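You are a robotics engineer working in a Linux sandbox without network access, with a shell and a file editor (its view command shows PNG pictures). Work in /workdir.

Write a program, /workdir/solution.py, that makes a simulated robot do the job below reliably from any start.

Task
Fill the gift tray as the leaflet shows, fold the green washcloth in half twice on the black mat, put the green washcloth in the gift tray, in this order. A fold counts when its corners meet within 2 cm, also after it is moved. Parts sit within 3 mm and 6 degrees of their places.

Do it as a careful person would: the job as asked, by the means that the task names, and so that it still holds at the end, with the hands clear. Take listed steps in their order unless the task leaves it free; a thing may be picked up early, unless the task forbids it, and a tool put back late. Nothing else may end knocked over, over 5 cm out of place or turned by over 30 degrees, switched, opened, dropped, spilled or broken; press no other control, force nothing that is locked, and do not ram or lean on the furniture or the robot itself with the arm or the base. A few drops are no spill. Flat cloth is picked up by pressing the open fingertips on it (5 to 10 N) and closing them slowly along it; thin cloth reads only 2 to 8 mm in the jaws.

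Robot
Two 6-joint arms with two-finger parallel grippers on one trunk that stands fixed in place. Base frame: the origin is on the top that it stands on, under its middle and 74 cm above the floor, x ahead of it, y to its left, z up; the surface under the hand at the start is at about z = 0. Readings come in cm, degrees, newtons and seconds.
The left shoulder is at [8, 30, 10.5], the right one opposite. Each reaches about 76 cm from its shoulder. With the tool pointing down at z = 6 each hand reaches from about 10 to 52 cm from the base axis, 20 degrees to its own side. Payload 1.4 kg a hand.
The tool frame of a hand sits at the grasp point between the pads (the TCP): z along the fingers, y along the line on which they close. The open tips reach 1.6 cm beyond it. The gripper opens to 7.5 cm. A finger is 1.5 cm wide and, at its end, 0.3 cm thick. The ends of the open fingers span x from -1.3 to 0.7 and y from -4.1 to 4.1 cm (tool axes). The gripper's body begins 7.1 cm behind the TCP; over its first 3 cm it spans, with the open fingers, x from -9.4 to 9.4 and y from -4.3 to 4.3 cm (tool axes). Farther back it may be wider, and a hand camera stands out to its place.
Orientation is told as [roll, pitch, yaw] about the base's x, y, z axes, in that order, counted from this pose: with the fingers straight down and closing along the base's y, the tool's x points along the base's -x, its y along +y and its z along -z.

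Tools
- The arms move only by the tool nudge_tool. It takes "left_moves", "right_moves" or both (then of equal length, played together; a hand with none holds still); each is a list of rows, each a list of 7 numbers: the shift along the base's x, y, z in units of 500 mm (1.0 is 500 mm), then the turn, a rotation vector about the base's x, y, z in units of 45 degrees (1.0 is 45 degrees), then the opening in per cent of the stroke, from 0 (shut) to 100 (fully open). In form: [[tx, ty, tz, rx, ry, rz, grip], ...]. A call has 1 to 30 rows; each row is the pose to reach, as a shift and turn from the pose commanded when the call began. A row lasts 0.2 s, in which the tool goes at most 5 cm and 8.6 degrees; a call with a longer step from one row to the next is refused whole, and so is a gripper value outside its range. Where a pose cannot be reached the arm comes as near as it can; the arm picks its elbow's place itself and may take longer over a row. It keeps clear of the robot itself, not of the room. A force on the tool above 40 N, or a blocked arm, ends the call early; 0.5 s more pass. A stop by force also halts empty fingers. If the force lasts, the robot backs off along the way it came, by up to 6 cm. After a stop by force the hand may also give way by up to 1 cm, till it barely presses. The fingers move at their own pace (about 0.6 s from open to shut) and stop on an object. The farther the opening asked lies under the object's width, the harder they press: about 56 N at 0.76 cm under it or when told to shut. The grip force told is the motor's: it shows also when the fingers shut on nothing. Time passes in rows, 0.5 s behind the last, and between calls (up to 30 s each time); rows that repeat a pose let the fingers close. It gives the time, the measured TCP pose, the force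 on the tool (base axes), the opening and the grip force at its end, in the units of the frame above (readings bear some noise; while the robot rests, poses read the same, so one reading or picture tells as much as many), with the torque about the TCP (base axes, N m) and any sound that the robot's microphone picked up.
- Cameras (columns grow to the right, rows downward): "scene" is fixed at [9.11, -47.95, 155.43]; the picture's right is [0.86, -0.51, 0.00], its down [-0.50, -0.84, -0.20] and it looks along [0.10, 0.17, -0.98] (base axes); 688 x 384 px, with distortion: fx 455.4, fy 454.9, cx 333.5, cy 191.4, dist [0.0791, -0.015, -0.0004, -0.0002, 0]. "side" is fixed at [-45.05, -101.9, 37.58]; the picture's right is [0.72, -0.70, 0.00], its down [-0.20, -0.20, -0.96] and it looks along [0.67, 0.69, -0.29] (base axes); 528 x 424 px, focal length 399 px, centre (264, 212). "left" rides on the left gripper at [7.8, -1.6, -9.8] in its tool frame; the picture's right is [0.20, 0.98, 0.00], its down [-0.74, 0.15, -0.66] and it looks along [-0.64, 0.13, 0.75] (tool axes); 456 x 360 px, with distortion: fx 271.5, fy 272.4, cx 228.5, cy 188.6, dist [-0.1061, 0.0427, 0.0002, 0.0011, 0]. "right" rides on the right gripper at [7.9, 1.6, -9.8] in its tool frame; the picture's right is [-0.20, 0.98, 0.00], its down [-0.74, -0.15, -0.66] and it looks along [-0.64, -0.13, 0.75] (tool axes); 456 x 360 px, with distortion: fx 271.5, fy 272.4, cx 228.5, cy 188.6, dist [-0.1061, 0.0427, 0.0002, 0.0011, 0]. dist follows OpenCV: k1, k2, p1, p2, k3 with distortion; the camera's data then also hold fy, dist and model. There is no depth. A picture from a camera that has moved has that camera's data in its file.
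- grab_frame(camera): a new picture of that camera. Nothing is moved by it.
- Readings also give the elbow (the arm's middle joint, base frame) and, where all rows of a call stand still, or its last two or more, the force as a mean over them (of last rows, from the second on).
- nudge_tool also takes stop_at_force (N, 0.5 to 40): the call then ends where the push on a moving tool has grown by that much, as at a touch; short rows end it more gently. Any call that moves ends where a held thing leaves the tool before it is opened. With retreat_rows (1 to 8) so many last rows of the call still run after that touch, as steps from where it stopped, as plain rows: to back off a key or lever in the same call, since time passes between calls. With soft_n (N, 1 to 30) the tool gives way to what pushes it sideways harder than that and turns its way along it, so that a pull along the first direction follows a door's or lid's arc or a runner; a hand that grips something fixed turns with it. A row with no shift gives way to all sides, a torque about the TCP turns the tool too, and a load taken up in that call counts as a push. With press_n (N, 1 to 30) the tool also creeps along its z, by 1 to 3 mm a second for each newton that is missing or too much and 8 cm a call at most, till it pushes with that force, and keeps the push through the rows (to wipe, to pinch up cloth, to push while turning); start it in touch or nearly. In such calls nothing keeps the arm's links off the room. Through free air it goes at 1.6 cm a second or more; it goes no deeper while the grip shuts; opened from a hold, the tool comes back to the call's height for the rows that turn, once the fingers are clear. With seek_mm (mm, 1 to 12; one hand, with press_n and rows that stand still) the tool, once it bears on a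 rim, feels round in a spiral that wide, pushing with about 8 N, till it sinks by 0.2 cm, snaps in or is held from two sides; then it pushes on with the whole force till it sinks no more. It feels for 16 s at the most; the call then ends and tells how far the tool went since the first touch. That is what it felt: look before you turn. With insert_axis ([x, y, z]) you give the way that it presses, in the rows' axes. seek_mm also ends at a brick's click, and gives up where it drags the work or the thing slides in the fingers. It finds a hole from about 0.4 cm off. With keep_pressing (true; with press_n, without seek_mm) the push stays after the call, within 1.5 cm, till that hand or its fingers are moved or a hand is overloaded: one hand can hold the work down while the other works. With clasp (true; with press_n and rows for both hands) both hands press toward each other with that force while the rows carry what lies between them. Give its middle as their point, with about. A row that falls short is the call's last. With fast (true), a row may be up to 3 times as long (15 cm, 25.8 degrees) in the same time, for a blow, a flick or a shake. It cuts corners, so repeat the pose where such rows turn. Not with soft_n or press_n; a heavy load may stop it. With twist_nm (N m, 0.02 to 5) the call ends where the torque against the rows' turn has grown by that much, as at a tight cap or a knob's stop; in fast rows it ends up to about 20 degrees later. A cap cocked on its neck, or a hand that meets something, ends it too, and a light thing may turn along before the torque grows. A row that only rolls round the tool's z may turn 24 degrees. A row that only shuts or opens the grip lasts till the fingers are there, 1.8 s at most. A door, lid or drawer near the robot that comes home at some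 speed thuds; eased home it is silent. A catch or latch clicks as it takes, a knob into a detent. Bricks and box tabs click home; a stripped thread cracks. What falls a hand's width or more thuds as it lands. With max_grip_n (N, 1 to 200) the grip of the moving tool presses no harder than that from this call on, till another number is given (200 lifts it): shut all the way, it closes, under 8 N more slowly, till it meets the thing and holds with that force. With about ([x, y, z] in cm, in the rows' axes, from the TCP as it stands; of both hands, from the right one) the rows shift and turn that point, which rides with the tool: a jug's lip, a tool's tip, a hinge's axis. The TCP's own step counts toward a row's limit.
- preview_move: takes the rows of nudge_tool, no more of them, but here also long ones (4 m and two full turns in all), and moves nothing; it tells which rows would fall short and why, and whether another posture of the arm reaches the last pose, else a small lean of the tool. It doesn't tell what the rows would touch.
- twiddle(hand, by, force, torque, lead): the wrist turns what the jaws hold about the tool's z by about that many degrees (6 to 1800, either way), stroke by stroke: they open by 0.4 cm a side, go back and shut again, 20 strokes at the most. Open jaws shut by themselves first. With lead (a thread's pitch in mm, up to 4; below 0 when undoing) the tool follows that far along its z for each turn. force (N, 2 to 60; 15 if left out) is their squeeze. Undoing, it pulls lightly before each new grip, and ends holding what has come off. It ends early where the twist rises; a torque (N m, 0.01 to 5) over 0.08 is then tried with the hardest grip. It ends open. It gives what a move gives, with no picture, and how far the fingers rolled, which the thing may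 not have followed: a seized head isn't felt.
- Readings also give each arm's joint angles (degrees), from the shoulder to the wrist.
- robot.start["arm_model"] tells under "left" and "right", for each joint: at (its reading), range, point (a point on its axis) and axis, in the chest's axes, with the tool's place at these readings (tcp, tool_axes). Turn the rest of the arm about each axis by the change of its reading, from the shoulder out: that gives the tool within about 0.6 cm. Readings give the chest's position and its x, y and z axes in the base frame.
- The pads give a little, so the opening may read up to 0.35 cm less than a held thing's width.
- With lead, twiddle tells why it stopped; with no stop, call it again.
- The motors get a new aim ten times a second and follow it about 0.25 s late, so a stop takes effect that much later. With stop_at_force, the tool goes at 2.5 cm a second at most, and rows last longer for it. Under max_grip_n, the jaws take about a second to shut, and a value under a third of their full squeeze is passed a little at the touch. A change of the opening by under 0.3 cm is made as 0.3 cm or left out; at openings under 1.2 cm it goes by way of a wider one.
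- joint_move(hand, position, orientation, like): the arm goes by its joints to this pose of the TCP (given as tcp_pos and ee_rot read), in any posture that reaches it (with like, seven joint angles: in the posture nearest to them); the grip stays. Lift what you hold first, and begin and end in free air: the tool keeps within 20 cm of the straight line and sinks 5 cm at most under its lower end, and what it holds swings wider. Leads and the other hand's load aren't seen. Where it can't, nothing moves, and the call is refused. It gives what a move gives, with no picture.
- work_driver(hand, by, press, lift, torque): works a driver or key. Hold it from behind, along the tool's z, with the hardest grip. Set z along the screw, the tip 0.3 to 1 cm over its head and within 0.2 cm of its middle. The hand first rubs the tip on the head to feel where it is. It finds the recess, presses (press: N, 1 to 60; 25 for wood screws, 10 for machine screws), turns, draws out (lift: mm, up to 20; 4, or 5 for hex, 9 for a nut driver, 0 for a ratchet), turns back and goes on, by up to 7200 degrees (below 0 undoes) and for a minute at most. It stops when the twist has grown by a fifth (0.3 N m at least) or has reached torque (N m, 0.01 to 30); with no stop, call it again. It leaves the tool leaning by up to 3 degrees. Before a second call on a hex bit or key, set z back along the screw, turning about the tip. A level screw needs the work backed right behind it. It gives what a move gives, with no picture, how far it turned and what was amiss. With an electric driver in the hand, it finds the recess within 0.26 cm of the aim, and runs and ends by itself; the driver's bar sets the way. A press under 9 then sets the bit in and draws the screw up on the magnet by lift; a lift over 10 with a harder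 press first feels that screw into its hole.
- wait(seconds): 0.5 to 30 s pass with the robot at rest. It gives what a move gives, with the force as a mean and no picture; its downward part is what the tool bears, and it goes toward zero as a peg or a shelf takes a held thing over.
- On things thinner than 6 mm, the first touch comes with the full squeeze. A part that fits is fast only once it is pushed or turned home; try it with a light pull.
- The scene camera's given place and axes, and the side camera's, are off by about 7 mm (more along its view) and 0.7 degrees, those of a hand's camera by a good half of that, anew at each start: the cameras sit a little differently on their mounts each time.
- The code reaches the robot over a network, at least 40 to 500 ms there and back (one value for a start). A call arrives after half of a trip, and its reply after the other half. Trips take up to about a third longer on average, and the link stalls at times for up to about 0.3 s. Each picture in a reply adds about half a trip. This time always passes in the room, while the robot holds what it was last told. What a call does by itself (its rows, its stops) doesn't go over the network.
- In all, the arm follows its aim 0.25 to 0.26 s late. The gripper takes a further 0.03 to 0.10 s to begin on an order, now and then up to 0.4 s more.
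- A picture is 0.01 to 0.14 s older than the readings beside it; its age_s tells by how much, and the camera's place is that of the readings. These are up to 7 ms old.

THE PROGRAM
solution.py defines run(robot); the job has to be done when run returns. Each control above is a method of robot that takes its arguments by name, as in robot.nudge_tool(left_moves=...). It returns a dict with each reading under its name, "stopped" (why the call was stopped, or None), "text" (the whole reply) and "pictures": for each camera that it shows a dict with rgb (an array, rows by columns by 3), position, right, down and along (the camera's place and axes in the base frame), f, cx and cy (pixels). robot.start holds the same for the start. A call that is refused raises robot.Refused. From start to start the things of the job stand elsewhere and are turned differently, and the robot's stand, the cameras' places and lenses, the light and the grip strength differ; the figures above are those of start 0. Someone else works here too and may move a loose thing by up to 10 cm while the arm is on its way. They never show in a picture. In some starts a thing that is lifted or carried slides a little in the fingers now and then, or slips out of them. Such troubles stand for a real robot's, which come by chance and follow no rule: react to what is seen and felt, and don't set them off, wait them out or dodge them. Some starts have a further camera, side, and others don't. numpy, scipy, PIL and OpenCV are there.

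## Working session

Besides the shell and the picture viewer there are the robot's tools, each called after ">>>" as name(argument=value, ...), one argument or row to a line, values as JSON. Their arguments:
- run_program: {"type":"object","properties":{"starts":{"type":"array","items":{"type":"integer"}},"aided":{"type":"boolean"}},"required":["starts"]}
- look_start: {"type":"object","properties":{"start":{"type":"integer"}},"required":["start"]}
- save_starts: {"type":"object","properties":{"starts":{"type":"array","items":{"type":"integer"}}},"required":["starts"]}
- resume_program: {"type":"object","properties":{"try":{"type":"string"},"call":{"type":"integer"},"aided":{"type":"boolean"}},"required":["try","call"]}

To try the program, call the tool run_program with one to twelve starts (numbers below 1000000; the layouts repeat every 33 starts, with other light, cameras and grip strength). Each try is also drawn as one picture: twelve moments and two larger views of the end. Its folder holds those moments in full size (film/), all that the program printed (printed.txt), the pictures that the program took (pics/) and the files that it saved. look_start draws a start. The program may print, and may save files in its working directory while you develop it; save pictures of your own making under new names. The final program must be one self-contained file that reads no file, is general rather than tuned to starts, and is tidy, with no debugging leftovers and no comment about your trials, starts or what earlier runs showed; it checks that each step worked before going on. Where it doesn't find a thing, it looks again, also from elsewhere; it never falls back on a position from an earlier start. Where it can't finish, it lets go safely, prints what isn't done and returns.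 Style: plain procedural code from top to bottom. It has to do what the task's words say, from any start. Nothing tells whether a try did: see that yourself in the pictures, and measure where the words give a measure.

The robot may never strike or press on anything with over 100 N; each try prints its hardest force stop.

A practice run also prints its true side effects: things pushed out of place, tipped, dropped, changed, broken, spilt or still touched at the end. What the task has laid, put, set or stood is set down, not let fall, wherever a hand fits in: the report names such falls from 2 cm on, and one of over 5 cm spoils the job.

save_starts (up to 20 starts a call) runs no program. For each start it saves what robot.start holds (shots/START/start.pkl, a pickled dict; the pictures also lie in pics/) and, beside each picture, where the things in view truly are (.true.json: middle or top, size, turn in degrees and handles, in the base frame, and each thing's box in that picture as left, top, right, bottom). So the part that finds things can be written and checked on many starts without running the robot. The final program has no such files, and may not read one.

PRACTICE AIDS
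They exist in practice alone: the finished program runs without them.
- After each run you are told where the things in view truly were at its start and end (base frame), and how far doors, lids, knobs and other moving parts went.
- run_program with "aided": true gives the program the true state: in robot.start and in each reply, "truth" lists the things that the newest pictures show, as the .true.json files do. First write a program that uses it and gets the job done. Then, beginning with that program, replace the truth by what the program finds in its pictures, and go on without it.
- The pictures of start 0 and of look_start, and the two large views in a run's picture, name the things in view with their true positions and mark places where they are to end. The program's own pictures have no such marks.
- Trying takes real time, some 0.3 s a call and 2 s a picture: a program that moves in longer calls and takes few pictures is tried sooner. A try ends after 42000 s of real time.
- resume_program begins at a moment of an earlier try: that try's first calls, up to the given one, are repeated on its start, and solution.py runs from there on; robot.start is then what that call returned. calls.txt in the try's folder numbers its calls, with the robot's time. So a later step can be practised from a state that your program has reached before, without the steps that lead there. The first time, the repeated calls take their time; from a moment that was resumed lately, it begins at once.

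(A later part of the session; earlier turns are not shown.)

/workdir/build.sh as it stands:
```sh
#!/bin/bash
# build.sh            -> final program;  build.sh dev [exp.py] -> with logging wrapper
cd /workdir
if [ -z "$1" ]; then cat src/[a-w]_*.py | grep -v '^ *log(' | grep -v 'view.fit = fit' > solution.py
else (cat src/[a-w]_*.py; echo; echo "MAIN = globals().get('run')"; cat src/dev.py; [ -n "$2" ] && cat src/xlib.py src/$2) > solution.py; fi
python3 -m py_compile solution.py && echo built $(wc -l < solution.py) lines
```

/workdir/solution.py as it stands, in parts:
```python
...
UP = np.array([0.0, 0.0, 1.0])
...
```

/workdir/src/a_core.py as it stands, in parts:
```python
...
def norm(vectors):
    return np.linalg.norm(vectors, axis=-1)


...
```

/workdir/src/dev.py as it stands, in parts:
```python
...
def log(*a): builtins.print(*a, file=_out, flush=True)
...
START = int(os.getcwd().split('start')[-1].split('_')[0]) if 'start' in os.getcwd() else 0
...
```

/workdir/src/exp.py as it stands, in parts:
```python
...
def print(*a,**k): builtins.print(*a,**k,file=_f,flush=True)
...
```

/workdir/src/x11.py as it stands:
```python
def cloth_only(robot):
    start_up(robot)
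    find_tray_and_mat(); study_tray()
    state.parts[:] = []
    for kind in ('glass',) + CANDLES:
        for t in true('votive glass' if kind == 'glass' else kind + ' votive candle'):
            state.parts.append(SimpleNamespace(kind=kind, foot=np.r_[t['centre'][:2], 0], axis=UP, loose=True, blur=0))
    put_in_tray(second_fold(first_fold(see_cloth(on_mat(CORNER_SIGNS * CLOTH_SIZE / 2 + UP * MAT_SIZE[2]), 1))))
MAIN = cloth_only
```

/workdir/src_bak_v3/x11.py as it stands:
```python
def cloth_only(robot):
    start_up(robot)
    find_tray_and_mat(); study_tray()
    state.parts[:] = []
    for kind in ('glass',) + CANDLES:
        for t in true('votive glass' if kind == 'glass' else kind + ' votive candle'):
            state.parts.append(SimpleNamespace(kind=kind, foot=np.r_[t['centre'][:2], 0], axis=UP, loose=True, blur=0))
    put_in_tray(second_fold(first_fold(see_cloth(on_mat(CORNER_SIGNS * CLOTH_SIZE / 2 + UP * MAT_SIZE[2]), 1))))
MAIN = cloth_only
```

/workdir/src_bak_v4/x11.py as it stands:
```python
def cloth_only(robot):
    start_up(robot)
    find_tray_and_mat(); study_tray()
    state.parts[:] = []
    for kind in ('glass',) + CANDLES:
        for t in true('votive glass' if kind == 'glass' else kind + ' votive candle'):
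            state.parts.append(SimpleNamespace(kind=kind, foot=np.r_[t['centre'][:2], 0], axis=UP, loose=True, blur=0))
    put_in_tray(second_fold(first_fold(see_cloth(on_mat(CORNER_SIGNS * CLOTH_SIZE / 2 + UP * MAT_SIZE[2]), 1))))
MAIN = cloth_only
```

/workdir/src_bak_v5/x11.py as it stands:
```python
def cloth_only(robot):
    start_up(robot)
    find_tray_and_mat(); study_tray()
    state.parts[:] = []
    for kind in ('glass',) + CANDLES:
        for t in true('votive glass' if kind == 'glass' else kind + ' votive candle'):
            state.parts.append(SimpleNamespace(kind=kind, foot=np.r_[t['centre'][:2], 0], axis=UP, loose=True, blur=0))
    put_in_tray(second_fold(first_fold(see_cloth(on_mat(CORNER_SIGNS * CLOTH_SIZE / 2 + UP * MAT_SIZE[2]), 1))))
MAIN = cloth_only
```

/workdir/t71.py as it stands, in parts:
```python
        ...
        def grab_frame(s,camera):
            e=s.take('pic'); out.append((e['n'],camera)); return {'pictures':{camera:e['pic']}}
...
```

```bash
cd /workdir && cat > t96.py <<'EOF'
# stage table of the corners (relative to c1) for runs with logs
import sys,re,glob,numpy as np, itertools
np.set_printoptions(precision=2,suppress=True,linewidth=220)
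def tru(l): return np.array(eval(l.split('TRUE')[1].split('f1')[0]))
def spread(c): return max(np.linalg.norm(a[:2]-b[:2]) for a,b in itertools.combinations(c,2))
def load(runs):
    R=[]
    for run in runs:
        for d in sorted(glob.glob('runs/%s_*'%run),key=lambda d:int(d.split('start')[1].split('_')[0])):
            s=int(d.split('start')[1].split('_')[0]); r=dict(run=run,s=s,shifted=s%33 in (13,19,24),S2=[],S4=[],var='',pin=[],S1=[])
            try: lines=open(d+'/out.txt').read().split('\n')
            except OSError: continue
            for l in lines:
                if l.startswith('VARIANT'): r['var']=l[8:].strip()
                if l.startswith('SEEN') and 'TRUE' in l: r['S'+l[5]].append(tru(l))
                if l.startswith('pinched'): r['pin'].append([float(x) for x in re.findall(r'\]\), ([\d.]+)\)',l)])
            if r['S2'] and len(r['S4'])>=2: R.append(r)
    return R
if __name__=='__main__':
    R=load(sys.argv[1:])
    for shifted in (False,True):
        rows=[]
        for r in R:
            if r['shifted']!=shifted: continue
            a,b,c=r['S2'][-1],r['S4'][0],r['S4'][-1]
            rows.append(np.r_[(a[3]-a[0])[:2],(a[2]-a[1])[:2],*[(b[k]-b[1])[:2] for k in (0,2,3)],spread(b),*[(c[k]-c[1])[:2] for k in (0,2,3)],spread(c)])
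        rows=np.array(rows)
        if not len(rows): continue
        print('shifted',shifted,len(rows))
        print('   F1: c3-c0  c2-c1 | F2: c0 c2 c3 spread | end: c0 c2 c3 spread')
        print('mean',rows.mean(0)); print('sd  ',rows.std(0)); print('min ',rows.min(0)); print('max ',rows.max(0))
        print('end c0-c3',(rows[:,11:13]-rows[:,15:17]).mean(0),(rows[:,11:13]-rows[:,15:17]).std(0))
        print('F2 c0-c3',(rows[:,4:6]-rows[:,8:10]).mean(0),(rows[:,4:6]-rows[:,8:10]).std(0))
        print(np.corrcoef(rows.T)[[11,12,13,14,15,16,17]])
EOF
python3 t96.py 028 029 036
```

```text
shifted False 17
   F1: c3-c0  c2-c1 | F2: c0 c2 c3 spread | end: c0 c2 c3 spread
mean [-0.14 -0.99  0.04 -0.15  0.67  0.51 -0.08 -0.15  0.25 -0.52  1.21  0.05  0.48 -0.24 -0.44  0.47 -0.65  1.38]
sd   [0.22 0.15 0.19 0.23 0.19 0.22 0.19 0.21 0.31 0.26 0.18 0.28 0.32 0.25 0.41 0.36 0.16 0.27]
min  [-0.9  -1.3  -0.3  -0.6   0.3   0.3  -0.4  -0.5  -0.6  -1.    0.89 -0.5  -0.2  -0.6  -1.   -0.3  -1.    0.86]
max  [ 0.2  -0.6   0.4   0.2   1.1   1.2   0.3   0.2   0.6   0.1   1.52  0.4   1.    0.3   0.2   1.   -0.3   1.79]
end c0-c3 [-0.42  1.13] [0.37 0.36]
F2 c0-c3 [0.42 1.03] [0.26 0.26]
[[ 0.19  0.3   0.13 -0.31  0.7  -0.21  0.05 -0.19  0.5  -0.4   0.53  1.   -0.37 -0.09 -0.    0.37 -0.34 -0.16]
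 [ 0.02  0.24 -0.39  0.4  -0.64  0.4  -0.34  0.51 -0.15 -0.3   0.22 -0.37  1.    0.    0.55  0.27 -0.02  0.83]
 [-0.28  0.1   0.68 -0.65  0.05 -0.28  0.66 -0.69 -0.32  0.1  -0.27 -0.09  0.    1.   -0.74 -0.28 -0.38  0.05]
 [ 0.24  0.22 -0.79  0.72 -0.39  0.27 -0.74  0.87  0.23 -0.47  0.36 -0.    0.55 -0.74  1.    0.52  0.22  0.41]
 [ 0.69  0.49 -0.61  0.48  0.22 -0.13 -0.61  0.5   0.85 -0.7   0.04  0.37  0.27 -0.28  0.52  1.    0.01  0.2 ]
 [ 0.33 -0.54 -0.41  0.48 -0.07  0.03 -0.23  0.25  0.1   0.41 -0.5  -0.34 -0.02 -0.38  0.22  0.01  1.   -0.22]
 [-0.11  0.15 -0.13  0.19 -0.42  0.2  -0.07  0.3  -0.16 -0.37  0.4  -0.16  0.83  0.05  0.41  0.2  -0.22  1.  ]]
shifted True 17
   F1: c3-c0  c2-c1 | F2: c0 c2 c3 spread | end: c0 c2 c3 spread
mean [-0.02 -0.83 -0.28  0.11  0.24  0.89 -0.49  0.06  0.01 -0.5   1.56 -0.46  0.54 -0.74 -0.35 -0.04 -0.77  1.59]
sd   [0.41 0.25 0.81 0.35 0.74 0.6  0.75 0.24 0.73 0.42 0.45 0.86 0.54 0.79 0.38 0.78 0.35 0.57]
min  [-1.1  -1.2  -2.3  -0.5  -1.8   0.   -2.5  -0.4  -2.   -1.1   1.02 -2.8  -0.3  -3.   -1.2  -2.4  -1.5   0.54]
max  [ 0.4  -0.2   1.1   0.6   1.3   2.6   0.5   0.5   0.9   0.3   2.8   0.5   1.8   0.2   0.3   1.   -0.1   3.01]
end c0-c3 [-0.42  1.31] [0.3  0.42]
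F2 c0-c3 [0.23 1.39] [0.29 0.42]
[[ 0.33 -0.46  0.81  0.25  0.94 -0.    0.85  0.28  0.9  -0.03 -0.28  1.    0.05  0.89  0.35  0.94  0.3  -0.67]
 [ 0.29 -0.2   0.38  0.51  0.01  0.82  0.32  0.54  0.22  0.55  0.53  0.05  1.    0.31  0.57  0.26  0.64  0.37]
 [ 0.32 -0.26  0.94  0.4   0.81  0.22  0.96  0.48  0.85  0.29 -0.29  0.89  0.31  1.    0.45  0.92  0.57 -0.66]
 [ 0.68 -0.48  0.58  0.77  0.3   0.48  0.55  0.8   0.47  0.47  0.15  0.35  0.57  0.45  1.    0.44  0.72 -0.11]
 [ 0.37 -0.33  0.87  0.37  0.91  0.19  0.91  0.42  0.97  0.09 -0.21  0.94  0.26  0.92  0.44  1.    0.42 -0.57]
 [ 0.6  -0.29  0.67  0.81  0.29  0.66  0.62  0.91  0.42  0.88  0.05  0.3   0.64  0.57  0.72  0.42  1.   -0.29]
 [-0.22  0.12 -0.54 -0.16 -0.63  0.34 -0.6  -0.28 -0.54 -0.14  0.79 -0.67  0.37 -0.66 -0.11 -0.57 -0.29  1.  ]]
```

```bash
cd /workdir && for r in 018 019 025 026 027; do echo == $r; python3 t96.py $r | grep -v "^ *\[\|F1:" | cut -c1-200; done
```

```text
== 018
shifted False 9
mean [-0.03 -0.9   0.11 -0.31  0.26 -0.02 -0.12 -0.26 -0.09 -1.    1.1  -0.4   0.1  -0.33 -0.39  0.03 -0.91  1.21]
sd   [0.12 0.13 0.17 0.14 0.15 0.18 0.11 0.13 0.21 0.14 0.11 0.16 0.36 0.21 0.32 0.29 0.2  0.33]
min  [-0.3  -1.2  -0.2  -0.6   0.   -0.4  -0.3  -0.5  -0.4  -1.2   0.9  -0.6  -0.7  -0.5  -1.   -0.3  -1.2   0.76]
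max  [ 0.1  -0.7   0.4  -0.1   0.5   0.2   0.1  -0.1   0.3  -0.7   1.24 -0.1   0.5   0.2   0.1   0.7  -0.6   1.61]
end c0-c3 [-0.43  1.01] [0.21 0.38]
F2 c0-c3 [0.34 0.98] [0.13 0.21]
shifted True 1
mean [-0.5  -1.2   0.6   0.4   0.4   0.7   0.3   0.2  -0.3  -0.5   1.39 -0.2   0.5  -0.1   0.3  -0.5  -0.8   1.33]
sd   [0. 0. 0. 0. 0. 0. 0. 0. 0. 0. 0. 0. 0. 0. 0. 0. 0. 0.]
min  [-0.5  -1.2   0.6   0.4   0.4   0.7   0.3   0.2  -0.3  -0.5   1.39 -0.2   0.5  -0.1   0.3  -0.5  -0.8   1.33]
max  [-0.5  -1.2   0.6   0.4   0.4   0.7   0.3   0.2  -0.3  -0.5   1.39 -0.2   0.5  -0.1   0.3  -0.5  -0.8   1.33]
end c0-c3 [0.3 1.3] [0. 0.]
F2 c0-c3 [0.7 1.2] [0. 0.]
== 019
shifted False 12
mean [-0.11 -0.86 -0.08 -0.18  0.21 -0.03 -0.32 -0.21 -0.17 -0.98  1.09 -0.44  0.18 -0.49 -0.18 -0.09 -0.81  1.15]
sd   [0.1  0.11 0.09 0.13 0.19 0.19 0.09 0.13 0.17 0.16 0.11 0.32 0.34 0.17 0.36 0.24 0.16 0.27]
min  [-0.2  -1.   -0.2  -0.5   0.   -0.5  -0.5  -0.5  -0.5  -1.3   0.94 -0.8  -0.5  -0.6  -0.9  -0.5  -1.2   0.82]
max  [ 0.1  -0.7   0.1   0.    0.7   0.3  -0.1   0.    0.1  -0.8   1.3   0.4   0.6   0.    0.3   0.4  -0.6   1.57]
end c0-c3 [-0.35  0.99] [0.21 0.28]
F2 c0-c3 [0.38 0.95] [0.15 0.15]
== 025
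shifted False 5
mean [ 0.12 -0.68  0.54 -0.26  0.4   1.16  0.42 -0.26  0.22  0.1   1.43 -0.34  0.98  0.08 -0.6   0.42 -0.4   1.67]
sd   [0.17 0.07 0.12 0.08 0.13 0.14 0.12 0.08 0.16 0.11 0.11 0.16 0.25 0.17 0.11 0.17 0.19 0.24]
min  [-0.2  -0.8   0.4  -0.3   0.2   0.9   0.3  -0.3   0.   -0.1   1.22 -0.6   0.6  -0.1  -0.7   0.1  -0.7   1.3 ]
max  [ 0.3  -0.6   0.7  -0.1   0.6   1.3   0.6  -0.1   0.4   0.2   1.51 -0.1   1.3   0.4  -0.4   0.6  -0.1   2.02]
end c0-c3 [-0.76  1.38] [0.1  0.25]
F2 c0-c3 [0.18 1.06] [0.13 0.05]
shifted True 6
mean [ 0.35 -0.87  0.08  0.27  0.33  1.45 -0.12  0.22  0.27  0.35  1.54 -0.35  0.87 -0.5  -0.35  0.1  -0.17  1.35]
sd   [0.22 0.18 0.2  0.21 0.21 0.33 0.16 0.22 0.26 0.34 0.25 0.27 0.57 0.14 0.35 0.34 0.49 0.43]
min  [ 0.1  -1.1  -0.1  -0.1   0.    0.9  -0.3  -0.1  -0.1   0.    1.17 -0.7   0.   -0.8  -0.8  -0.4  -0.9   0.85]
max  [ 0.7  -0.6   0.5   0.5   0.6   2.    0.2   0.5   0.6   1.    2.    0.    1.9  -0.4   0.1   0.6   0.7   2.02]
end c0-c3 [-0.45  1.03] [0.2 0.6]
F2 c0-c3 [0.07 1.1 ] [0.07 0.33]
== 026
shifted False 4
mean [ 0.2  -0.7   0.38 -0.28  0.23  0.72  0.25 -0.15  0.25 -0.5   1.23 -0.33  0.03  0.17 -0.95  0.53 -1.25  1.94]
sd   [0.07 0.   0.19 0.13 0.11 0.08 0.21 0.11 0.09 0.1  0.15 0.26 1.01 0.08 0.61 0.24 1.01 0.7 ]
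min  [ 0.1  -0.7   0.1  -0.4   0.1   0.6   0.   -0.3   0.1  -0.6   1.   -0.7  -1.7   0.1  -2.    0.2  -3.    1.28]
max  [ 0.3  -0.7   0.6  -0.1   0.4   0.8   0.5   0.    0.3  -0.4   1.4   0.    0.8   0.3  -0.5   0.8  -0.6   3.08]
end c0-c3 [-0.85  1.28] [0.11 0.22]
F2 c0-c3 [-0.03  1.22] [0.08 0.15]
shifted True 8
mean [ 0.11 -0.86  0.25  0.31  0.54  0.89  0.01  0.24  0.35 -0.2   1.23 -0.14 -0.02 -0.25 -0.53  0.41 -0.86  1.29]
sd   [0.17 0.1  0.24 0.27 0.19 0.13 0.18 0.24 0.14 0.27 0.15 0.17 0.75 0.12 0.83 0.23 0.73 0.58]
min  [-0.1  -1.   -0.2  -0.2   0.2   0.7  -0.3  -0.2   0.1  -0.7   1.   -0.4  -1.9  -0.4  -2.5   0.1  -2.7   0.67]
max  [ 0.5  -0.7   0.6   0.6   0.9   1.1   0.3   0.5   0.6   0.3   1.49  0.2   0.6   0.    0.2   0.8  -0.3   2.71]
end c0-c3 [-0.55  0.84] [0.33 0.18]
F2 c0-c3 [0.19 1.09] [0.27 0.28]
== 027
shifted False 6
mean [-0.02 -1.03  0.03 -0.12  0.55  1.22 -0.08 -0.15  0.28  0.22  1.59 -0.2   0.88 -0.33 -0.45  0.32 -0.07  1.53]
sd   [0.11 0.09 0.11 0.13 0.19 0.68 0.09 0.17 0.16 0.64 0.41 0.19 0.73 0.21 0.39 0.25 0.56 0.46]
min  [-0.2  -1.1  -0.1  -0.4   0.3   0.2  -0.2  -0.5   0.1  -0.7   0.92 -0.5  -0.1  -0.6  -0.9  -0.1  -0.7   0.91]
max  [ 0.1  -0.9   0.2   0.    0.9   2.1   0.    0.    0.5   1.1   2.14  0.1   2.   -0.1   0.2   0.6   0.7   2.22]
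end c0-c3 [-0.52  0.95] [0.15 0.21]
F2 c0-c3 [0.27 1.  ] [0.11 0.21]
shifted True 6
mean [-0.08 -1.1  -0.53  0.15  0.12  2.15 -0.65  0.22 -0.3   0.65  2.39 -0.57  1.62 -0.97 -0.1  -0.62  0.32  2.05]
sd   [0.36 0.17 0.76 0.33 0.52 0.84 0.62 0.21 0.71 0.62 0.72 0.57 0.98 0.61 0.36 0.77 0.74 0.83]
min  [-0.5  -1.3  -1.5  -0.4  -0.8   0.8  -1.5  -0.1  -1.3  -0.3   1.2  -1.5   0.2  -1.8  -0.8  -1.6  -0.9   0.64]
max  [ 0.5  -0.8   0.7   0.7   0.9   3.6   0.2   0.5   0.8   1.8   3.6   0.2   3.4  -0.1   0.3   0.5   1.6   3.44]
end c0-c3 [0.05 1.3 ] [0.3  0.82]
F2 c0-c3 [0.42 1.5 ] [0.35 0.59]
numpy/lib/_function_base_impl.py:3057: RuntimeWarning: Degrees of freedom <= 0 for slice
  c = cov(x, y, rowvar, dtype=dtype)
numpy/lib/_function_base_impl.py:2914: RuntimeWarning: divide by zero encountered in divide
  c *= np.true_divide(1, fact)
numpy/lib/_function_base_impl.py:2914: RuntimeWarning: invalid value encountered in multiply
  c *= np.true_divide(1, fact)
numpy/lib/_function_base_impl.py:3065: RuntimeWarning: invalid value encountered in divide
  c /= stddev[:, None]
numpy/lib/_function_base_impl.py:3066: RuntimeWarning: invalid value encountered in divide
  c /= stddev[None, :]
```

```bash
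cd /workdir && ls runs/037_start413 runs/021_* | head -40; tail -32 runs/037_start413/calls.txt | cut -c1-260; ls src; cat src/x13.py 2>/dev/null | head -40
```

```text
runs/021_start112:
calls.txt
film
film.png
pics
printed.txt
solution.py

runs/037_start413:
calls.txt
film
film.png
pics
printed.txt
solution.py
226 354.4 s nudge_tool
227 355.3 s nudge_tool
228 357.3 s nudge_tool
229 360.5 s nudge_tool
230 360.5 s grab_frame
231 362.7 s nudge_tool
232 362.7 s grab_frame
233 365.9 s nudge_tool
234 368.6 s nudge_tool
235 368.7 s grab_frame
236 370.8 s nudge_tool
237 370.9 s grab_frame
238 373.5 s nudge_tool
239 373.6 s grab_frame
240 374.6 s nudge_tool
241 376.2 s nudge_tool
242 380.2 s nudge_tool
243 383.6 s nudge_tool
244 385.6 s nudge_tool
245 386.5 s nudge_tool
246 388.9 s nudge_tool
247 390.3 s nudge_tool
248 392.2 s nudge_tool
249 392.3 s grab_frame
250 394.6 s nudge_tool
251 394.7 s grab_frame
252 396.8 s nudge_tool
253 396.8 s grab_frame
254 398.8 s nudge_tool
255 398.9 s grab_frame
256 403.9 s nudge_tool
257 405.5 s nudge_tool
a_core.py
b_fit.py
c_motion.py
d_find.py
dev.py
dev0.py
e_survey.py
exp.py
f_parts.py
g_cloth.py
old
w_run.py
x1.py
x10.py
x11.py
x12.py
x2.py
x3.py
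x4.py
x5.py
x6.py
x7.py
x8.py
x9.py
xlib.py
```

```bash
cd /workdir && cat > probe1.py <<'EOF'
def run(robot):
    for cam in ('right', 'scene'):
        r = robot.grab_frame(camera=cam)
        for t in r.get('truth', []):
            if 'washcloth' in t['name']:
                print(cam, {k: v for k, v in t.items() if k != 'box'})
    print(r['text'][:900])
EOF
cp probe1.py solution.py; sed -n 1,60p src/dev.py
```

```text
# ======================= development wrapper (not part of the final program)
import os, pickle, builtins, traceback, time as _time
np.set_printoptions(precision=2, suppress=True, linewidth=220)
_out = open('out.txt', 'w')
def cloth_truth():
    t = true('green washcloth')
    if not t: return ''
    c = np.array(t[0]['own_corners']); d = np.linalg.norm(c[:, None, :2] - c[:, :2], axis=2)
    return 'TRUE %s f1 %.1f %.1f all %.1f' % (c.tolist(), d[0, 3], d[1, 2], d.max())
def log(*a): builtins.print(*a, file=_out, flush=True)
def print(*a, **k): log('PRINT', *a); builtins.print(*a, **k)
START = int(os.getcwd().split('start')[-1].split('_')[0]) if 'start' in os.getcwd() else 0
LOG = []; TRUTH = {}; TAG = ['']
def true(name): return TRUTH.get(name, [])
def snapshot(): return {k: pickle.loads(pickle.dumps(v)) for k, v in vars(state).items() if k not in ('robot', 'gains', 'reading', 'views')}
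class Spy:
    def __init__(s, robot):
        s.robot = robot; s.start = robot.start; s.n = 0; s.last = s.lean(robot.start); s.see(robot.start)
        LOG.append(dict(kind='start', start={k: v for k, v in robot.start.items()}))
    def lean(s, r): return {k: v for k, v in r.items() if k not in ('pictures', 'truth', 'text', 'arm_model')}
    def see(s, r):
        if r.get('truth'):
            for n in {t['name'] for t in r['truth']}: TRUTH[n] = [t for t in r['truth'] if t['name'] == n]
    def __getattr__(s, name):
        if name == 'Refused': return s.robot.Refused
        def call(**k):
            t = _time.time(); r = getattr(s.robot, name)(**k); s.n += 1; s.see(r)
            if name == 'grab_frame':
                import inspect
                who = '<'.join(f.function for f in inspect.stack(0)[1:5] if f.function not in ('look', 'call'))
                LOG.append(dict(kind='pic', n=s.n, cam=k['camera'], tag=TAG[0], who=who, pic=r['pictures'][k['camera']], truth=r.get('truth'), r=s.last, state=snapshot()))
                log(f"#{s.n} pic {k['camera']} {who}")
            elif name != 'preview_move':
                s.last = s.lean(r); hs = [h for h in SIDE if h + '_moves' in k] or list(SIDE)
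                extra = r["text"].split("chest axes")[-1].split("]]", 1)[-1].replace("\n", " ").strip()[:260]
                n = len(k.get(hs[0] + '_moves', []))
                LOG.append(dict(kind='move', n=s.n, args=k, r=s.last, extra=extra))
                log(f"#{s.n} t={r['time_s']} {n}r {_time.time()-t:.0f}s", {a: b for a, b in k.items() if 'moves' not in a} or '', *[f"| {h[0]} {r[h+'_tcp_pos']} {r[h+'_ee_rot']} F{r[h+'_force']} g{r[h+'_finger_gap']}" for h in hs], r['stopped'] or '', extra)
            return r
        return call
def run(robot):
    try: MAIN(Spy(robot))
    except Exception: log(traceback.format_exc()); builtins.print('EXC', traceback.format_exc()[-300:])
    finally: pickle.dump(LOG, open('log.pkl', 'wb'))
def TRUE_MAT(): return np.array([29.8, 1.5 + 30 * (START % 33 in (13, 19, 24)), 0])
def dev_look(hand): look(hand); return ''
```

>>> resume_program(
  try="runs/037_start413",
  call=242,
  aided=true,
)

```text
start 413: the program ran to its end; ended at 380 s after 2 calls; force stops 0; side effects: washcloth is still touched; picture: runs/040_start413/film.png
truly, at the start (base frame, cm): votive glass middle [8.9, -50.4, 1.8], turned 89.0 degrees; pink votive candle middle [45.3, -65.8, 3.4], turned -150.0 degrees; votive glass middle [24.3, -59.0, 1.8], turned 54.0 degrees; cream votive candle middle [2.9, -67.0, 3.4], turned -32.0 degrees; votive glass middle [35.5, -61.1, 1.8], turned 42.0 degrees; purple votive candle middle [34.1, -52.9, 3.4], turned -52.0 degrees; votive glass middle [50.6, -56.5, 1.8], turned 45.0 degrees; blue votive candle middle [22.1, -68.5, 3.4], turned -178.0 degrees; green washcloth middle [29.9, 1.4, 0.6], its own corners [[14.9, 15.6, 0.6], [15.6, -12.5, 0.6], [44.0, -12.3, 0.6], [43.3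, 15.8, 0.6]], 100% lying open; black mat top [29.8, 1.5, 0.3], turned -90.0 degrees; gift tray top [28.8, -28.4, 0.6], turned -90.0 degrees; probe thermometer middle [9.4, -80.0, 0.9], turned 0.0 degrees; jar lid middle [12.2, -88.8, 8.4], turned -150.0 degrees; candle jar middle [12.2, -88.8, 4.5], turned -150.0 degrees; copper tray middle [9.5, -89.5, 0.7], turned -88.0 degrees; plastic beaker middle [4.9, -90.0, 3.5], turned -58.0 degrees
truly, at the end (base frame, cm): votive glass middle [31.8, -42.2, 3.4], turned 169.0 degrees; pink votive candle middle [19.8, -42.3, 5.5], turned -108.0 degrees; votive glass middle [25.9, -42.3, 3.4], turned 101.0 degrees; cream votive candle middle [25.9, -42.2, 5.5], turned 62.0 degrees; votive glass middle [37.8, -42.3, 3.4], turned 88.0 degrees; purple votive candle middle [31.8, -42.2, 5.5], turned -13.0 degrees; votive glass middle [19.8, -42.2, 3.4], turned 75.0 degrees; blue votive candle middle [37.9, -42.3, 5.5], turned -111.0 degrees; green washcloth middle [22.2, -5.2, 1.7], its own corners [[15.9, -8.9, 4.9], [17.1, -9.6, 1.2], [16.0, -9.2, 1.6], [16.4, -9.7, 2.4]], 23% lying open; black mat top [29.8, 1.5, 0.3], turned -90.0 degrees; gift tray top [28.8, -28.4, 0.6], turned -90.0 degrees; gift tray middle [28.8, -32.0, 1.4], turned -90.0 degrees; leaflet middle [56.7, -25.0, 13.3], turned -90.0 degrees
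right {'name': 'green washcloth', 'centre': [22.2, -5.2, 1.7], 'corners': [[15.1, 0.5, 1.9], [15.9, -9.2, 2.8], [27.6, -13.0, 0.9], [28.5, 0.9, 1.4]], 'top_z': 5.0, 'own_corners': [[15.9, -8.9, 4.9], [17.1, -9.6, 1.2], [16.0, -9.2, 1.6], [16.4, -9.7, 2.4]], 'lies_open': 0.23}
scene {'name': 'green washcloth', 'centre': [22.2, -5.2, 1.7], 'corners': [[15.1, 0.5, 1.9], [15.9, -9.2, 2.8], [27.6, -13.0, 0.9], [28.5, 0.9, 1.4]], 'top_z': 5.0, 'own_corners': [[15.9, -8.9, 4.9], [17.1, -9.6, 1.2], [16.0, -9.2, 1.6], [16.4, -9.7, 2.4]], 'lies_open': 0.23}
taken
```

>>> resume_program(
  try="runs/037_start413",
  call=243,
  aided=true,
)

```text
start 413: the program ran to its end; ended at 384 s after 2 calls; force stops 0; side effects: washcloth is still touched; picture: runs/041_start413/film.png
truly, at the start (base frame, cm): votive glass middle [8.9, -50.4, 1.8], turned 89.0 degrees; pink votive candle middle [45.3, -65.8, 3.4], turned -150.0 degrees; votive glass middle [24.3, -59.0, 1.8], turned 54.0 degrees; cream votive candle middle [2.9, -67.0, 3.4], turned -32.0 degrees; votive glass middle [35.5, -61.1, 1.8], turned 42.0 degrees; purple votive candle middle [34.1, -52.9, 3.4], turned -52.0 degrees; votive glass middle [50.6, -56.5, 1.8], turned 45.0 degrees; blue votive candle middle [22.1, -68.5, 3.4], turned -178.0 degrees; green washcloth middle [29.9, 1.4, 0.6], its own corners [[14.9, 15.6, 0.6], [15.6, -12.5, 0.6], [44.0, -12.3, 0.6], [43.3, 15.8, 0.6]], 100% lying open; black mat top [29.8, 1.5, 0.3], turned -90.0 degrees; gift tray top [28.8, -28.4, 0.6], turned -90.0 degrees; probe thermometer middle [9.4, -80.0, 0.9], turned 0.0 degrees; jar lid middle [12.2, -88.8, 8.4], turned -150.0 degrees; candle jar middle [12.2, -88.8, 4.5], turned -150.0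 degrees; copper tray middle [9.5, -89.5, 0.7], turned -88.0 degrees; plastic beaker middle [4.9, -90.0, 3.5], turned -58.0 degrees
truly, at the end (base frame, cm): votive glass middle [31.8, -42.2, 3.4], turned 169.0 degrees; pink votive candle middle [19.8, -42.3, 5.5], turned -108.0 degrees; votive glass middle [25.9, -42.3, 3.4], turned 101.0 degrees; cream votive candle middle [25.9, -42.2, 5.5], turned 62.0 degrees; votive glass middle [37.8, -42.3, 3.4], turned 88.0 degrees; purple votive candle middle [31.8, -42.2, 5.5], turned -13.0 degrees; votive glass middle [19.8, -42.2, 3.4], turned 75.0 degrees; blue votive candle middle [37.9, -42.3, 5.5], turned -111.0 degrees; green washcloth middle [29.1, -19.6, 5.9], its own corners [[23.4, -22.2, 12.2], [24.5, -23.3, 8.6], [23.6, -22.8, 8.9], [23.7, -23.3, 9.6]], 18% lying open; black mat top [29.8, 1.5, 0.3], turned -90.0 degrees; gift tray top [28.8, -28.4, 0.6], turned -90.0 degrees; gift tray middle [28.8, -32.0, 1.4], turned -90.0 degrees; leaflet middle [56.7, -25.0, 13.3], turned -90.0 degrees
right {'name': 'green washcloth', 'centre': [29.1, -19.6, 5.9], 'corners': [[23.7, -23.3, 9.6], [34.5, -25.6, 6.5], [36.0, -14.3, 3.7], [22.3, -15.2, 3.3]], 'top_z': 12.2, 'own_corners': [[23.4, -22.2, 12.2], [24.5, -23.3, 8.6], [23.6, -22.8, 8.9], [23.7, -23.3, 9.6]], 'lies_open': 0.18}
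scene {'name': 'green washcloth', 'centre': [29.2, -19.6, 5.9], 'corners': [[23.7, -23.3, 9.6], [34.8, -25.5, 6.8], [36.0, -14.3, 3.7], [22.3, -15.2, 3.2]], 'top_z': 12.2, 'own_corners': [[23.4, -22.2, 12.2], [24.5, -23.3, 8.6], [23.6, -22.8, 8.9], [23.7, -23.3, 9.6]], 'lies_open': 0.18}
taken
```

>>> resume_program(
  try="runs/037_start413",
  call=245,
  aided=true,
)

```text
start 413: the program ran to its end; ended at 387 s after 2 calls; force stops 0; side effects: washcloth is still touched; picture: runs/042_start413/film.png
truly, at the start (base frame, cm): votive glass middle [8.9, -50.4, 1.8], turned 89.0 degrees; pink votive candle middle [45.3, -65.8, 3.4], turned -150.0 degrees; votive glass middle [24.3, -59.0, 1.8], turned 54.0 degrees; cream votive candle middle [2.9, -67.0, 3.4], turned -32.0 degrees; votive glass middle [35.5, -61.1, 1.8], turned 42.0 degrees; purple votive candle middle [34.1, -52.9, 3.4], turned -52.0 degrees; votive glass middle [50.6, -56.5, 1.8], turned 45.0 degrees; blue votive candle middle [22.1, -68.5, 3.4], turned -178.0 degrees; green washcloth middle [29.9, 1.4, 0.6], its own corners [[14.9, 15.6, 0.6], [15.6, -12.5, 0.6], [44.0, -12.3, 0.6], [43.3, 15.8, 0.6]], 100% lying open; black mat top [29.8, 1.5, 0.3], turned -90.0 degrees; gift tray top [28.8, -28.4, 0.6], turned -90.0 degrees; probe thermometer middle [9.4, -80.0, 0.9], turned 0.0 degrees; jar lid middle [12.2, -88.8, 8.4], turned -150.0 degrees; candle jar middle [12.2, -88.8, 4.5], turned -150.0 degrees; copper tray middle [9.5, -89.5, 0.7], turned -88.0 degrees; plastic beaker middle [4.9, -90.0, 3.5], turned -58.0 degrees
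truly, at the end (base frame, cm): votive glass middle [31.8, -42.2, 3.4], turned 169.0 degrees; pink votive candle middle [19.8, -42.3, 5.5], turned -108.0 degrees; votive glass middle [25.9, -42.3, 3.4], turned 101.0 degrees; cream votive candle middle [25.9, -42.2, 5.5], turned 62.0 degrees; votive glass middle [37.8, -42.3, 3.4], turned 88.0 degrees; purple votive candle middle [31.8, -42.2, 5.5], turned -13.0 degrees; votive glass middle [19.8, -42.2, 3.4], turned 75.0 degrees; blue votive candle middle [37.9, -42.3, 5.5], turned -111.0 degrees; green washcloth middle [29.0, -26.3, 2.3], its own corners [[23.2, -29.3, 6.0], [24.2, -31.0, 2.7], [23.3, -30.5, 2.8], [23.5, -30.9, 3.7]], 21% lying open; black mat top [29.8, 1.5, 0.3], turned -90.0 degrees; gift tray top [28.8, -28.4, 0.6], turned -90.0 degrees; gift tray middle [28.8, -32.0, 1.4], turned -90.0 degrees; leaflet middle [56.7, -25.0, 13.3], turned -90.0 degrees
right {'name': 'green washcloth', 'centre': [29.0, -26.3, 2.3], 'corners': [[22.1, -21.5, 2.6], [23.5, -30.9, 3.7], [35.3, -32.3, 1.7], [35.9, -20.6, 3.3]], 'top_z': 6.0, 'own_corners': [[23.2, -29.3, 6.0], [24.2, -31.0, 2.7], [23.3, -30.5, 2.8], [23.5, -30.9, 3.7]], 'lies_open': 0.21}
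scene {'name': 'green washcloth', 'centre': [29.0, -26.3, 2.3], 'corners': [[22.1, -21.5, 2.6], [23.5, -30.9, 3.7], [35.3, -32.3, 1.7], [35.9, -20.6, 3.3]], 'top_z': 6.0, 'own_corners': [[23.2, -29.3, 6.0], [24.2, -31.0, 2.7], [23.3, -30.5, 2.8], [23.5, -30.9, 3.7]], 'lies_open': 0.21}
taken
```

```bash
cd /workdir; ls runs/040_start413/pics | tail; cat > t97.py <<'EOF'
import sys,re,glob,numpy as np
from t96 import tru,spread
np.set_printoptions(precision=1,suppress=True,linewidth=220)
for run in sys.argv[1:]:
    for d in sorted(glob.glob('runs/%s_*'%run),key=lambda d:int(d.split('start')[1].split('_')[0])):
        s=int(d.split('start')[1].split('_')[0]); L=open(d+'/out.txt').read().split('\n')
        i=[k for k,l in enumerate(L) if l.startswith('SEEN 4')]
        if len(i)<2: continue
        o=[]
        for l in L[i[-2]:i[-1]+1]:
            if l.split(' ')[0] in ('SEEN','held','aloft','laid','opened') and 'TRUE' in l:
                c=tru(l); o.append('%s %4.1f %4.1f'%(l[:2],*(c[1]-(c[2]+c[3])/2)[:2]))
                if l.startswith('SEEN'): last=c
            if l.startswith('pinched'): o.append('g'+re.findall(r'\]\), ([\d.]+)\)',l)[0])
        print(run,s,'S' if s%33 in (13,19,24) else ' ',' | '.join(o),'=%.1f'%spread(last))
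EOF
python3 t97.py 028 029 036
```

```text
281_right.json
281_right.png
282_scene.json
282_scene.png
028 205   SE -0.1  0.6 | g1.12 | he  0.0  0.2 | al  0.0  0.1 | la  0.1 -0.1 | op -0.1  0.3 | SE -0.2  0.4 =1.5
028 209   SE -0.1  0.5 | g1.12 | he -0.3  0.8 | al -0.3  0.7 | la -0.2  0.4 | op -0.2  0.8 | SE -0.4  1.0 =1.8
028 222 S SE -0.3  0.7 | g1.14 | he -0.1  0.4 | al -0.1  0.5 | la -0.2  0.2 | op -0.2  0.8 | SE -0.2  0.9 =1.2
028 242   SE -0.4  0.5 | g1.11 | he -0.3  0.3 | al -0.3  0.3 | la -0.3  0.2 | op -0.3  0.7 | SE -0.4  0.7 =1.1
028 255 S SE -0.2  0.3 | g1.18 | he -0.2  0.1 | al -0.2  0.1 | la -0.2 -0.1 | op  0.2  0.1 | SE  0.1  0.3 =1.7
028 275   SE -0.2  0.5 | g1.13 | he  0.0  0.5 | al -0.1  0.2 | la -0.0  0.1 | op -0.4  0.6 | SE -0.5  0.7 =1.6
028 277 S SE -0.1  0.5 | g1.13 | he  0.0  0.5 | al  0.0  0.4 | la  0.1  0.3 | op  0.2  0.6 | SE  0.0  0.8 =1.0
028 283 S SE -0.5 -0.1 | g1.17 | he -0.2  0.2 | al -0.2  0.1 | la -0.1 -0.1 | op -0.4  0.2 | SE -0.4  0.2 =2.4
028 288 S SE  0.8  0.4 | g1.12 | he  0.7  1.2 | al  0.8  1.2 | la  0.7  1.0 | op  1.0  0.6 | SE  1.0  0.8 =1.9
028 308   SE -0.2  0.2 | g1.1 | he  0.0  0.5 | al -0.2  0.2 | la -0.1  0.1 | op -0.2  0.5 | SE -0.2  0.6 =1.3
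028 321 S SE -0.1  0.1 | g1.1 | he  0.1  0.5 | al  0.2  0.5 | la  0.1  0.0 | op  0.2  0.5 | SE  0.2  0.5 =0.8
028 354 S SE  0.3  0.5 | g1.18 | he  0.2  0.9 | al  0.2  0.8 | la  0.2  0.5 | op  0.5  0.7 | SE  0.3  0.9 =1.4
029 151 S SE -0.2  0.4 | g1.14 | he -0.1  0.4 | al -0.1  0.3 | la -0.2  0.0 | op -0.2  0.5 | SE -0.1  0.4 =1.5
029 184 S SE -0.4  0.1 | g1.11 | he -0.1  0.1 | al -0.2  0.1 | la -0.1 -0.2 | op -0.2  0.1 | SE -0.4  0.1 =1.2
029 202   SE  0.2  0.5 | g1.08 | he  0.2  0.9 | al  0.1  0.8 | la  0.1  0.7 | op  0.2  0.8 | SE  0.1  0.9 =1.5
029 217 S SE  0.6  0.3 | g1.09 | he  0.6  0.4 | al  0.7  0.3 | la  0.7  0.1 | op  1.3  0.7 | SE  1.2  0.8 =1.9
029 244 S SE  1.2  0.2 | g1.1 | he  1.2  0.6 | al  1.3  0.5 | la  1.2  0.4 | op  1.0  0.8 | SE  0.9  0.8 =1.8
029 250 S SE -0.2 -0.1 | g1.18 | he -0.2  0.1 | al -0.2 -0.0 | la -0.1 -0.4 | op  0.1  0.4 | SE  0.1  0.3 =1.6
029 255 S SE  0.1 -0.1 | g1.16 | he  0.1  0.4 | al  0.1  0.1 | la  0.1 -0.2 | op  0.1  0.4 | SE  0.1  0.3 =1.5
029 277 S SE  1.2  0.7 | g1.1 | he  1.0  1.3 | al  1.0  1.2 | la  1.1  1.1 | op  1.4  1.2 | SE  1.2  1.3 =1.9
029 283 S SE -0.2 -0.3 | g1.17 | he  0.4 -0.1 | al  0.3 -0.3 | la  0.2 -0.8 | op -0.2 -0.1 | SE -0.1  0.0 =1.6
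029 354 S SE  2.2  0.3 | g1.15 | he  1.8  1.6 | al  1.9  1.2 | la  1.9  1.1 | op  2.8  0.6 | SE  2.7  0.6 =3.0
036 408   SE -0.3  0.4 | g1.25 | he -0.1  0.5 | al -0.1  0.3 | la  0.0  0.1 | op  0.1  0.7 | SE -0.1  0.9 =1.1
036 2021   SE  0.0  0.2 | g1.09 | he  0.2  0.9 | al  0.2  0.6 | la  0.2  0.2 | op  0.2  0.5 | SE  0.1  0.6 =1.3
036 2026 S SE  0.1 -0.4 | g1.1 | he  0.3  0.6 | al  0.4  0.4 | la  0.4 -0.1 | op  0.2  0.1 | SE  0.1  0.1 =0.5
036 2028   SE  0.1  0.1 | g1.17 | he  0.2  0.5 | al  0.3  0.2 | la  0.4  0.1 | op  0.2  0.2 | SE  0.1  0.4 =1.6
036 2034   SE -0.2  0.4 | g1.04 | he  0.1  0.6 | al  0.1  0.4 | la  0.1  0.1 | op  0.4  0.4 | SE  0.1  0.6 =1.0
036 2047   SE -0.1  0.3 | g1.16 | he  0.1  0.3 | al -0.1  0.0 | la  0.1 -0.1 | op  0.0  0.1 | SE -0.1  0.2 =1.5
036 2049   SE  0.0  0.2 | g1.16 | he  0.2  0.3 | al  0.2  0.2 | la  0.3  0.1 | op  0.2  0.1 | SE  0.1  0.2 =1.7
036 2055   SE -0.0  0.2 | g1.13 | he  0.0  0.4 | al -0.0  0.4 | la  0.0  0.1 | op  0.1  0.5 | SE  0.0  0.7 =1.1
036 2057   SE  0.1  0.3 | g1.12 | he  0.0  0.4 | al -0.1  0.2 | la -0.0  0.1 | op -0.1  0.2 | SE -0.2  0.3 =1.4
036 2073   SE -0.2  0.4 | g1.12 | he -0.0  0.1 | al  0.1  0.1 | la -0.1 -0.1 | op -0.1  0.0 | SE -0.2  0.2 =1.8
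036 2081   SE  0.0  0.2 | g1.13 | he  0.0  0.5 | al -0.1  0.2 | la  0.1  0.1 | op  0.1  0.4 | SE -0.0  0.5 =0.9
036 2097   SE  0.1  0.4 | g1.16 | he  0.2  0.4 | al  0.1  0.2 | la  0.1  0.1 | op  0.0  0.4 | SE -0.1  0.4 =1.3
```

```bash
cd /workdir && cat src/x11.py > src/x13.py && cat >> src/x13.py <<'EOF'
V = dict(f1left=[-0.15, -0.3, 0], f1right=[0.2, 0.15, 0], f2=[0, -0.1, 0], along=(0.0, 0.8)[START % 2])
log('VARIANT', V['along'])
_plan = plan_pinch
def plan_pinch(hand, layers, edge, inward, attempt, **aims):
    if layers == 1: aims['shift'] = aims['shift'] + V['f1' + hand]
    if layers == 2: aims['shift'] = aims['shift'] + V['f2']
    if layers == 4: edge = edge + V['along'] * np.cross(inward, UP)
    return _plan(hand, layers, edge, inward, attempt, **aims)
EOF
./build.sh dev x13.py && python3 -c "
import ast;ast.parse(open('solution.py').read())
print([(s,s%33) for s in range(3003,3040)])"
```

```text
built 2218 lines
[(3003, 0), (3004, 1), (3005, 2), (3006, 3), (3007, 4), (3008, 5), (3009, 6), (3010, 7), (3011, 8), (3012, 9), (3013, 10), (3014, 11), (3015, 12), (3016, 13), (3017, 14), (3018, 15), (3019, 16), (3020, 17), (3021, 18), (3022, 19), (3023, 20), (3024, 21), (3025, 22), (3026, 23), (3027, 24), (3028, 25), (3029, 26), (3030, 27), (3031, 28), (3032, 29), (3033, 30), (3034, 31), (3035, 32), (3036, 0), (3037, 1), (3038, 2), (3039, 3)]
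```

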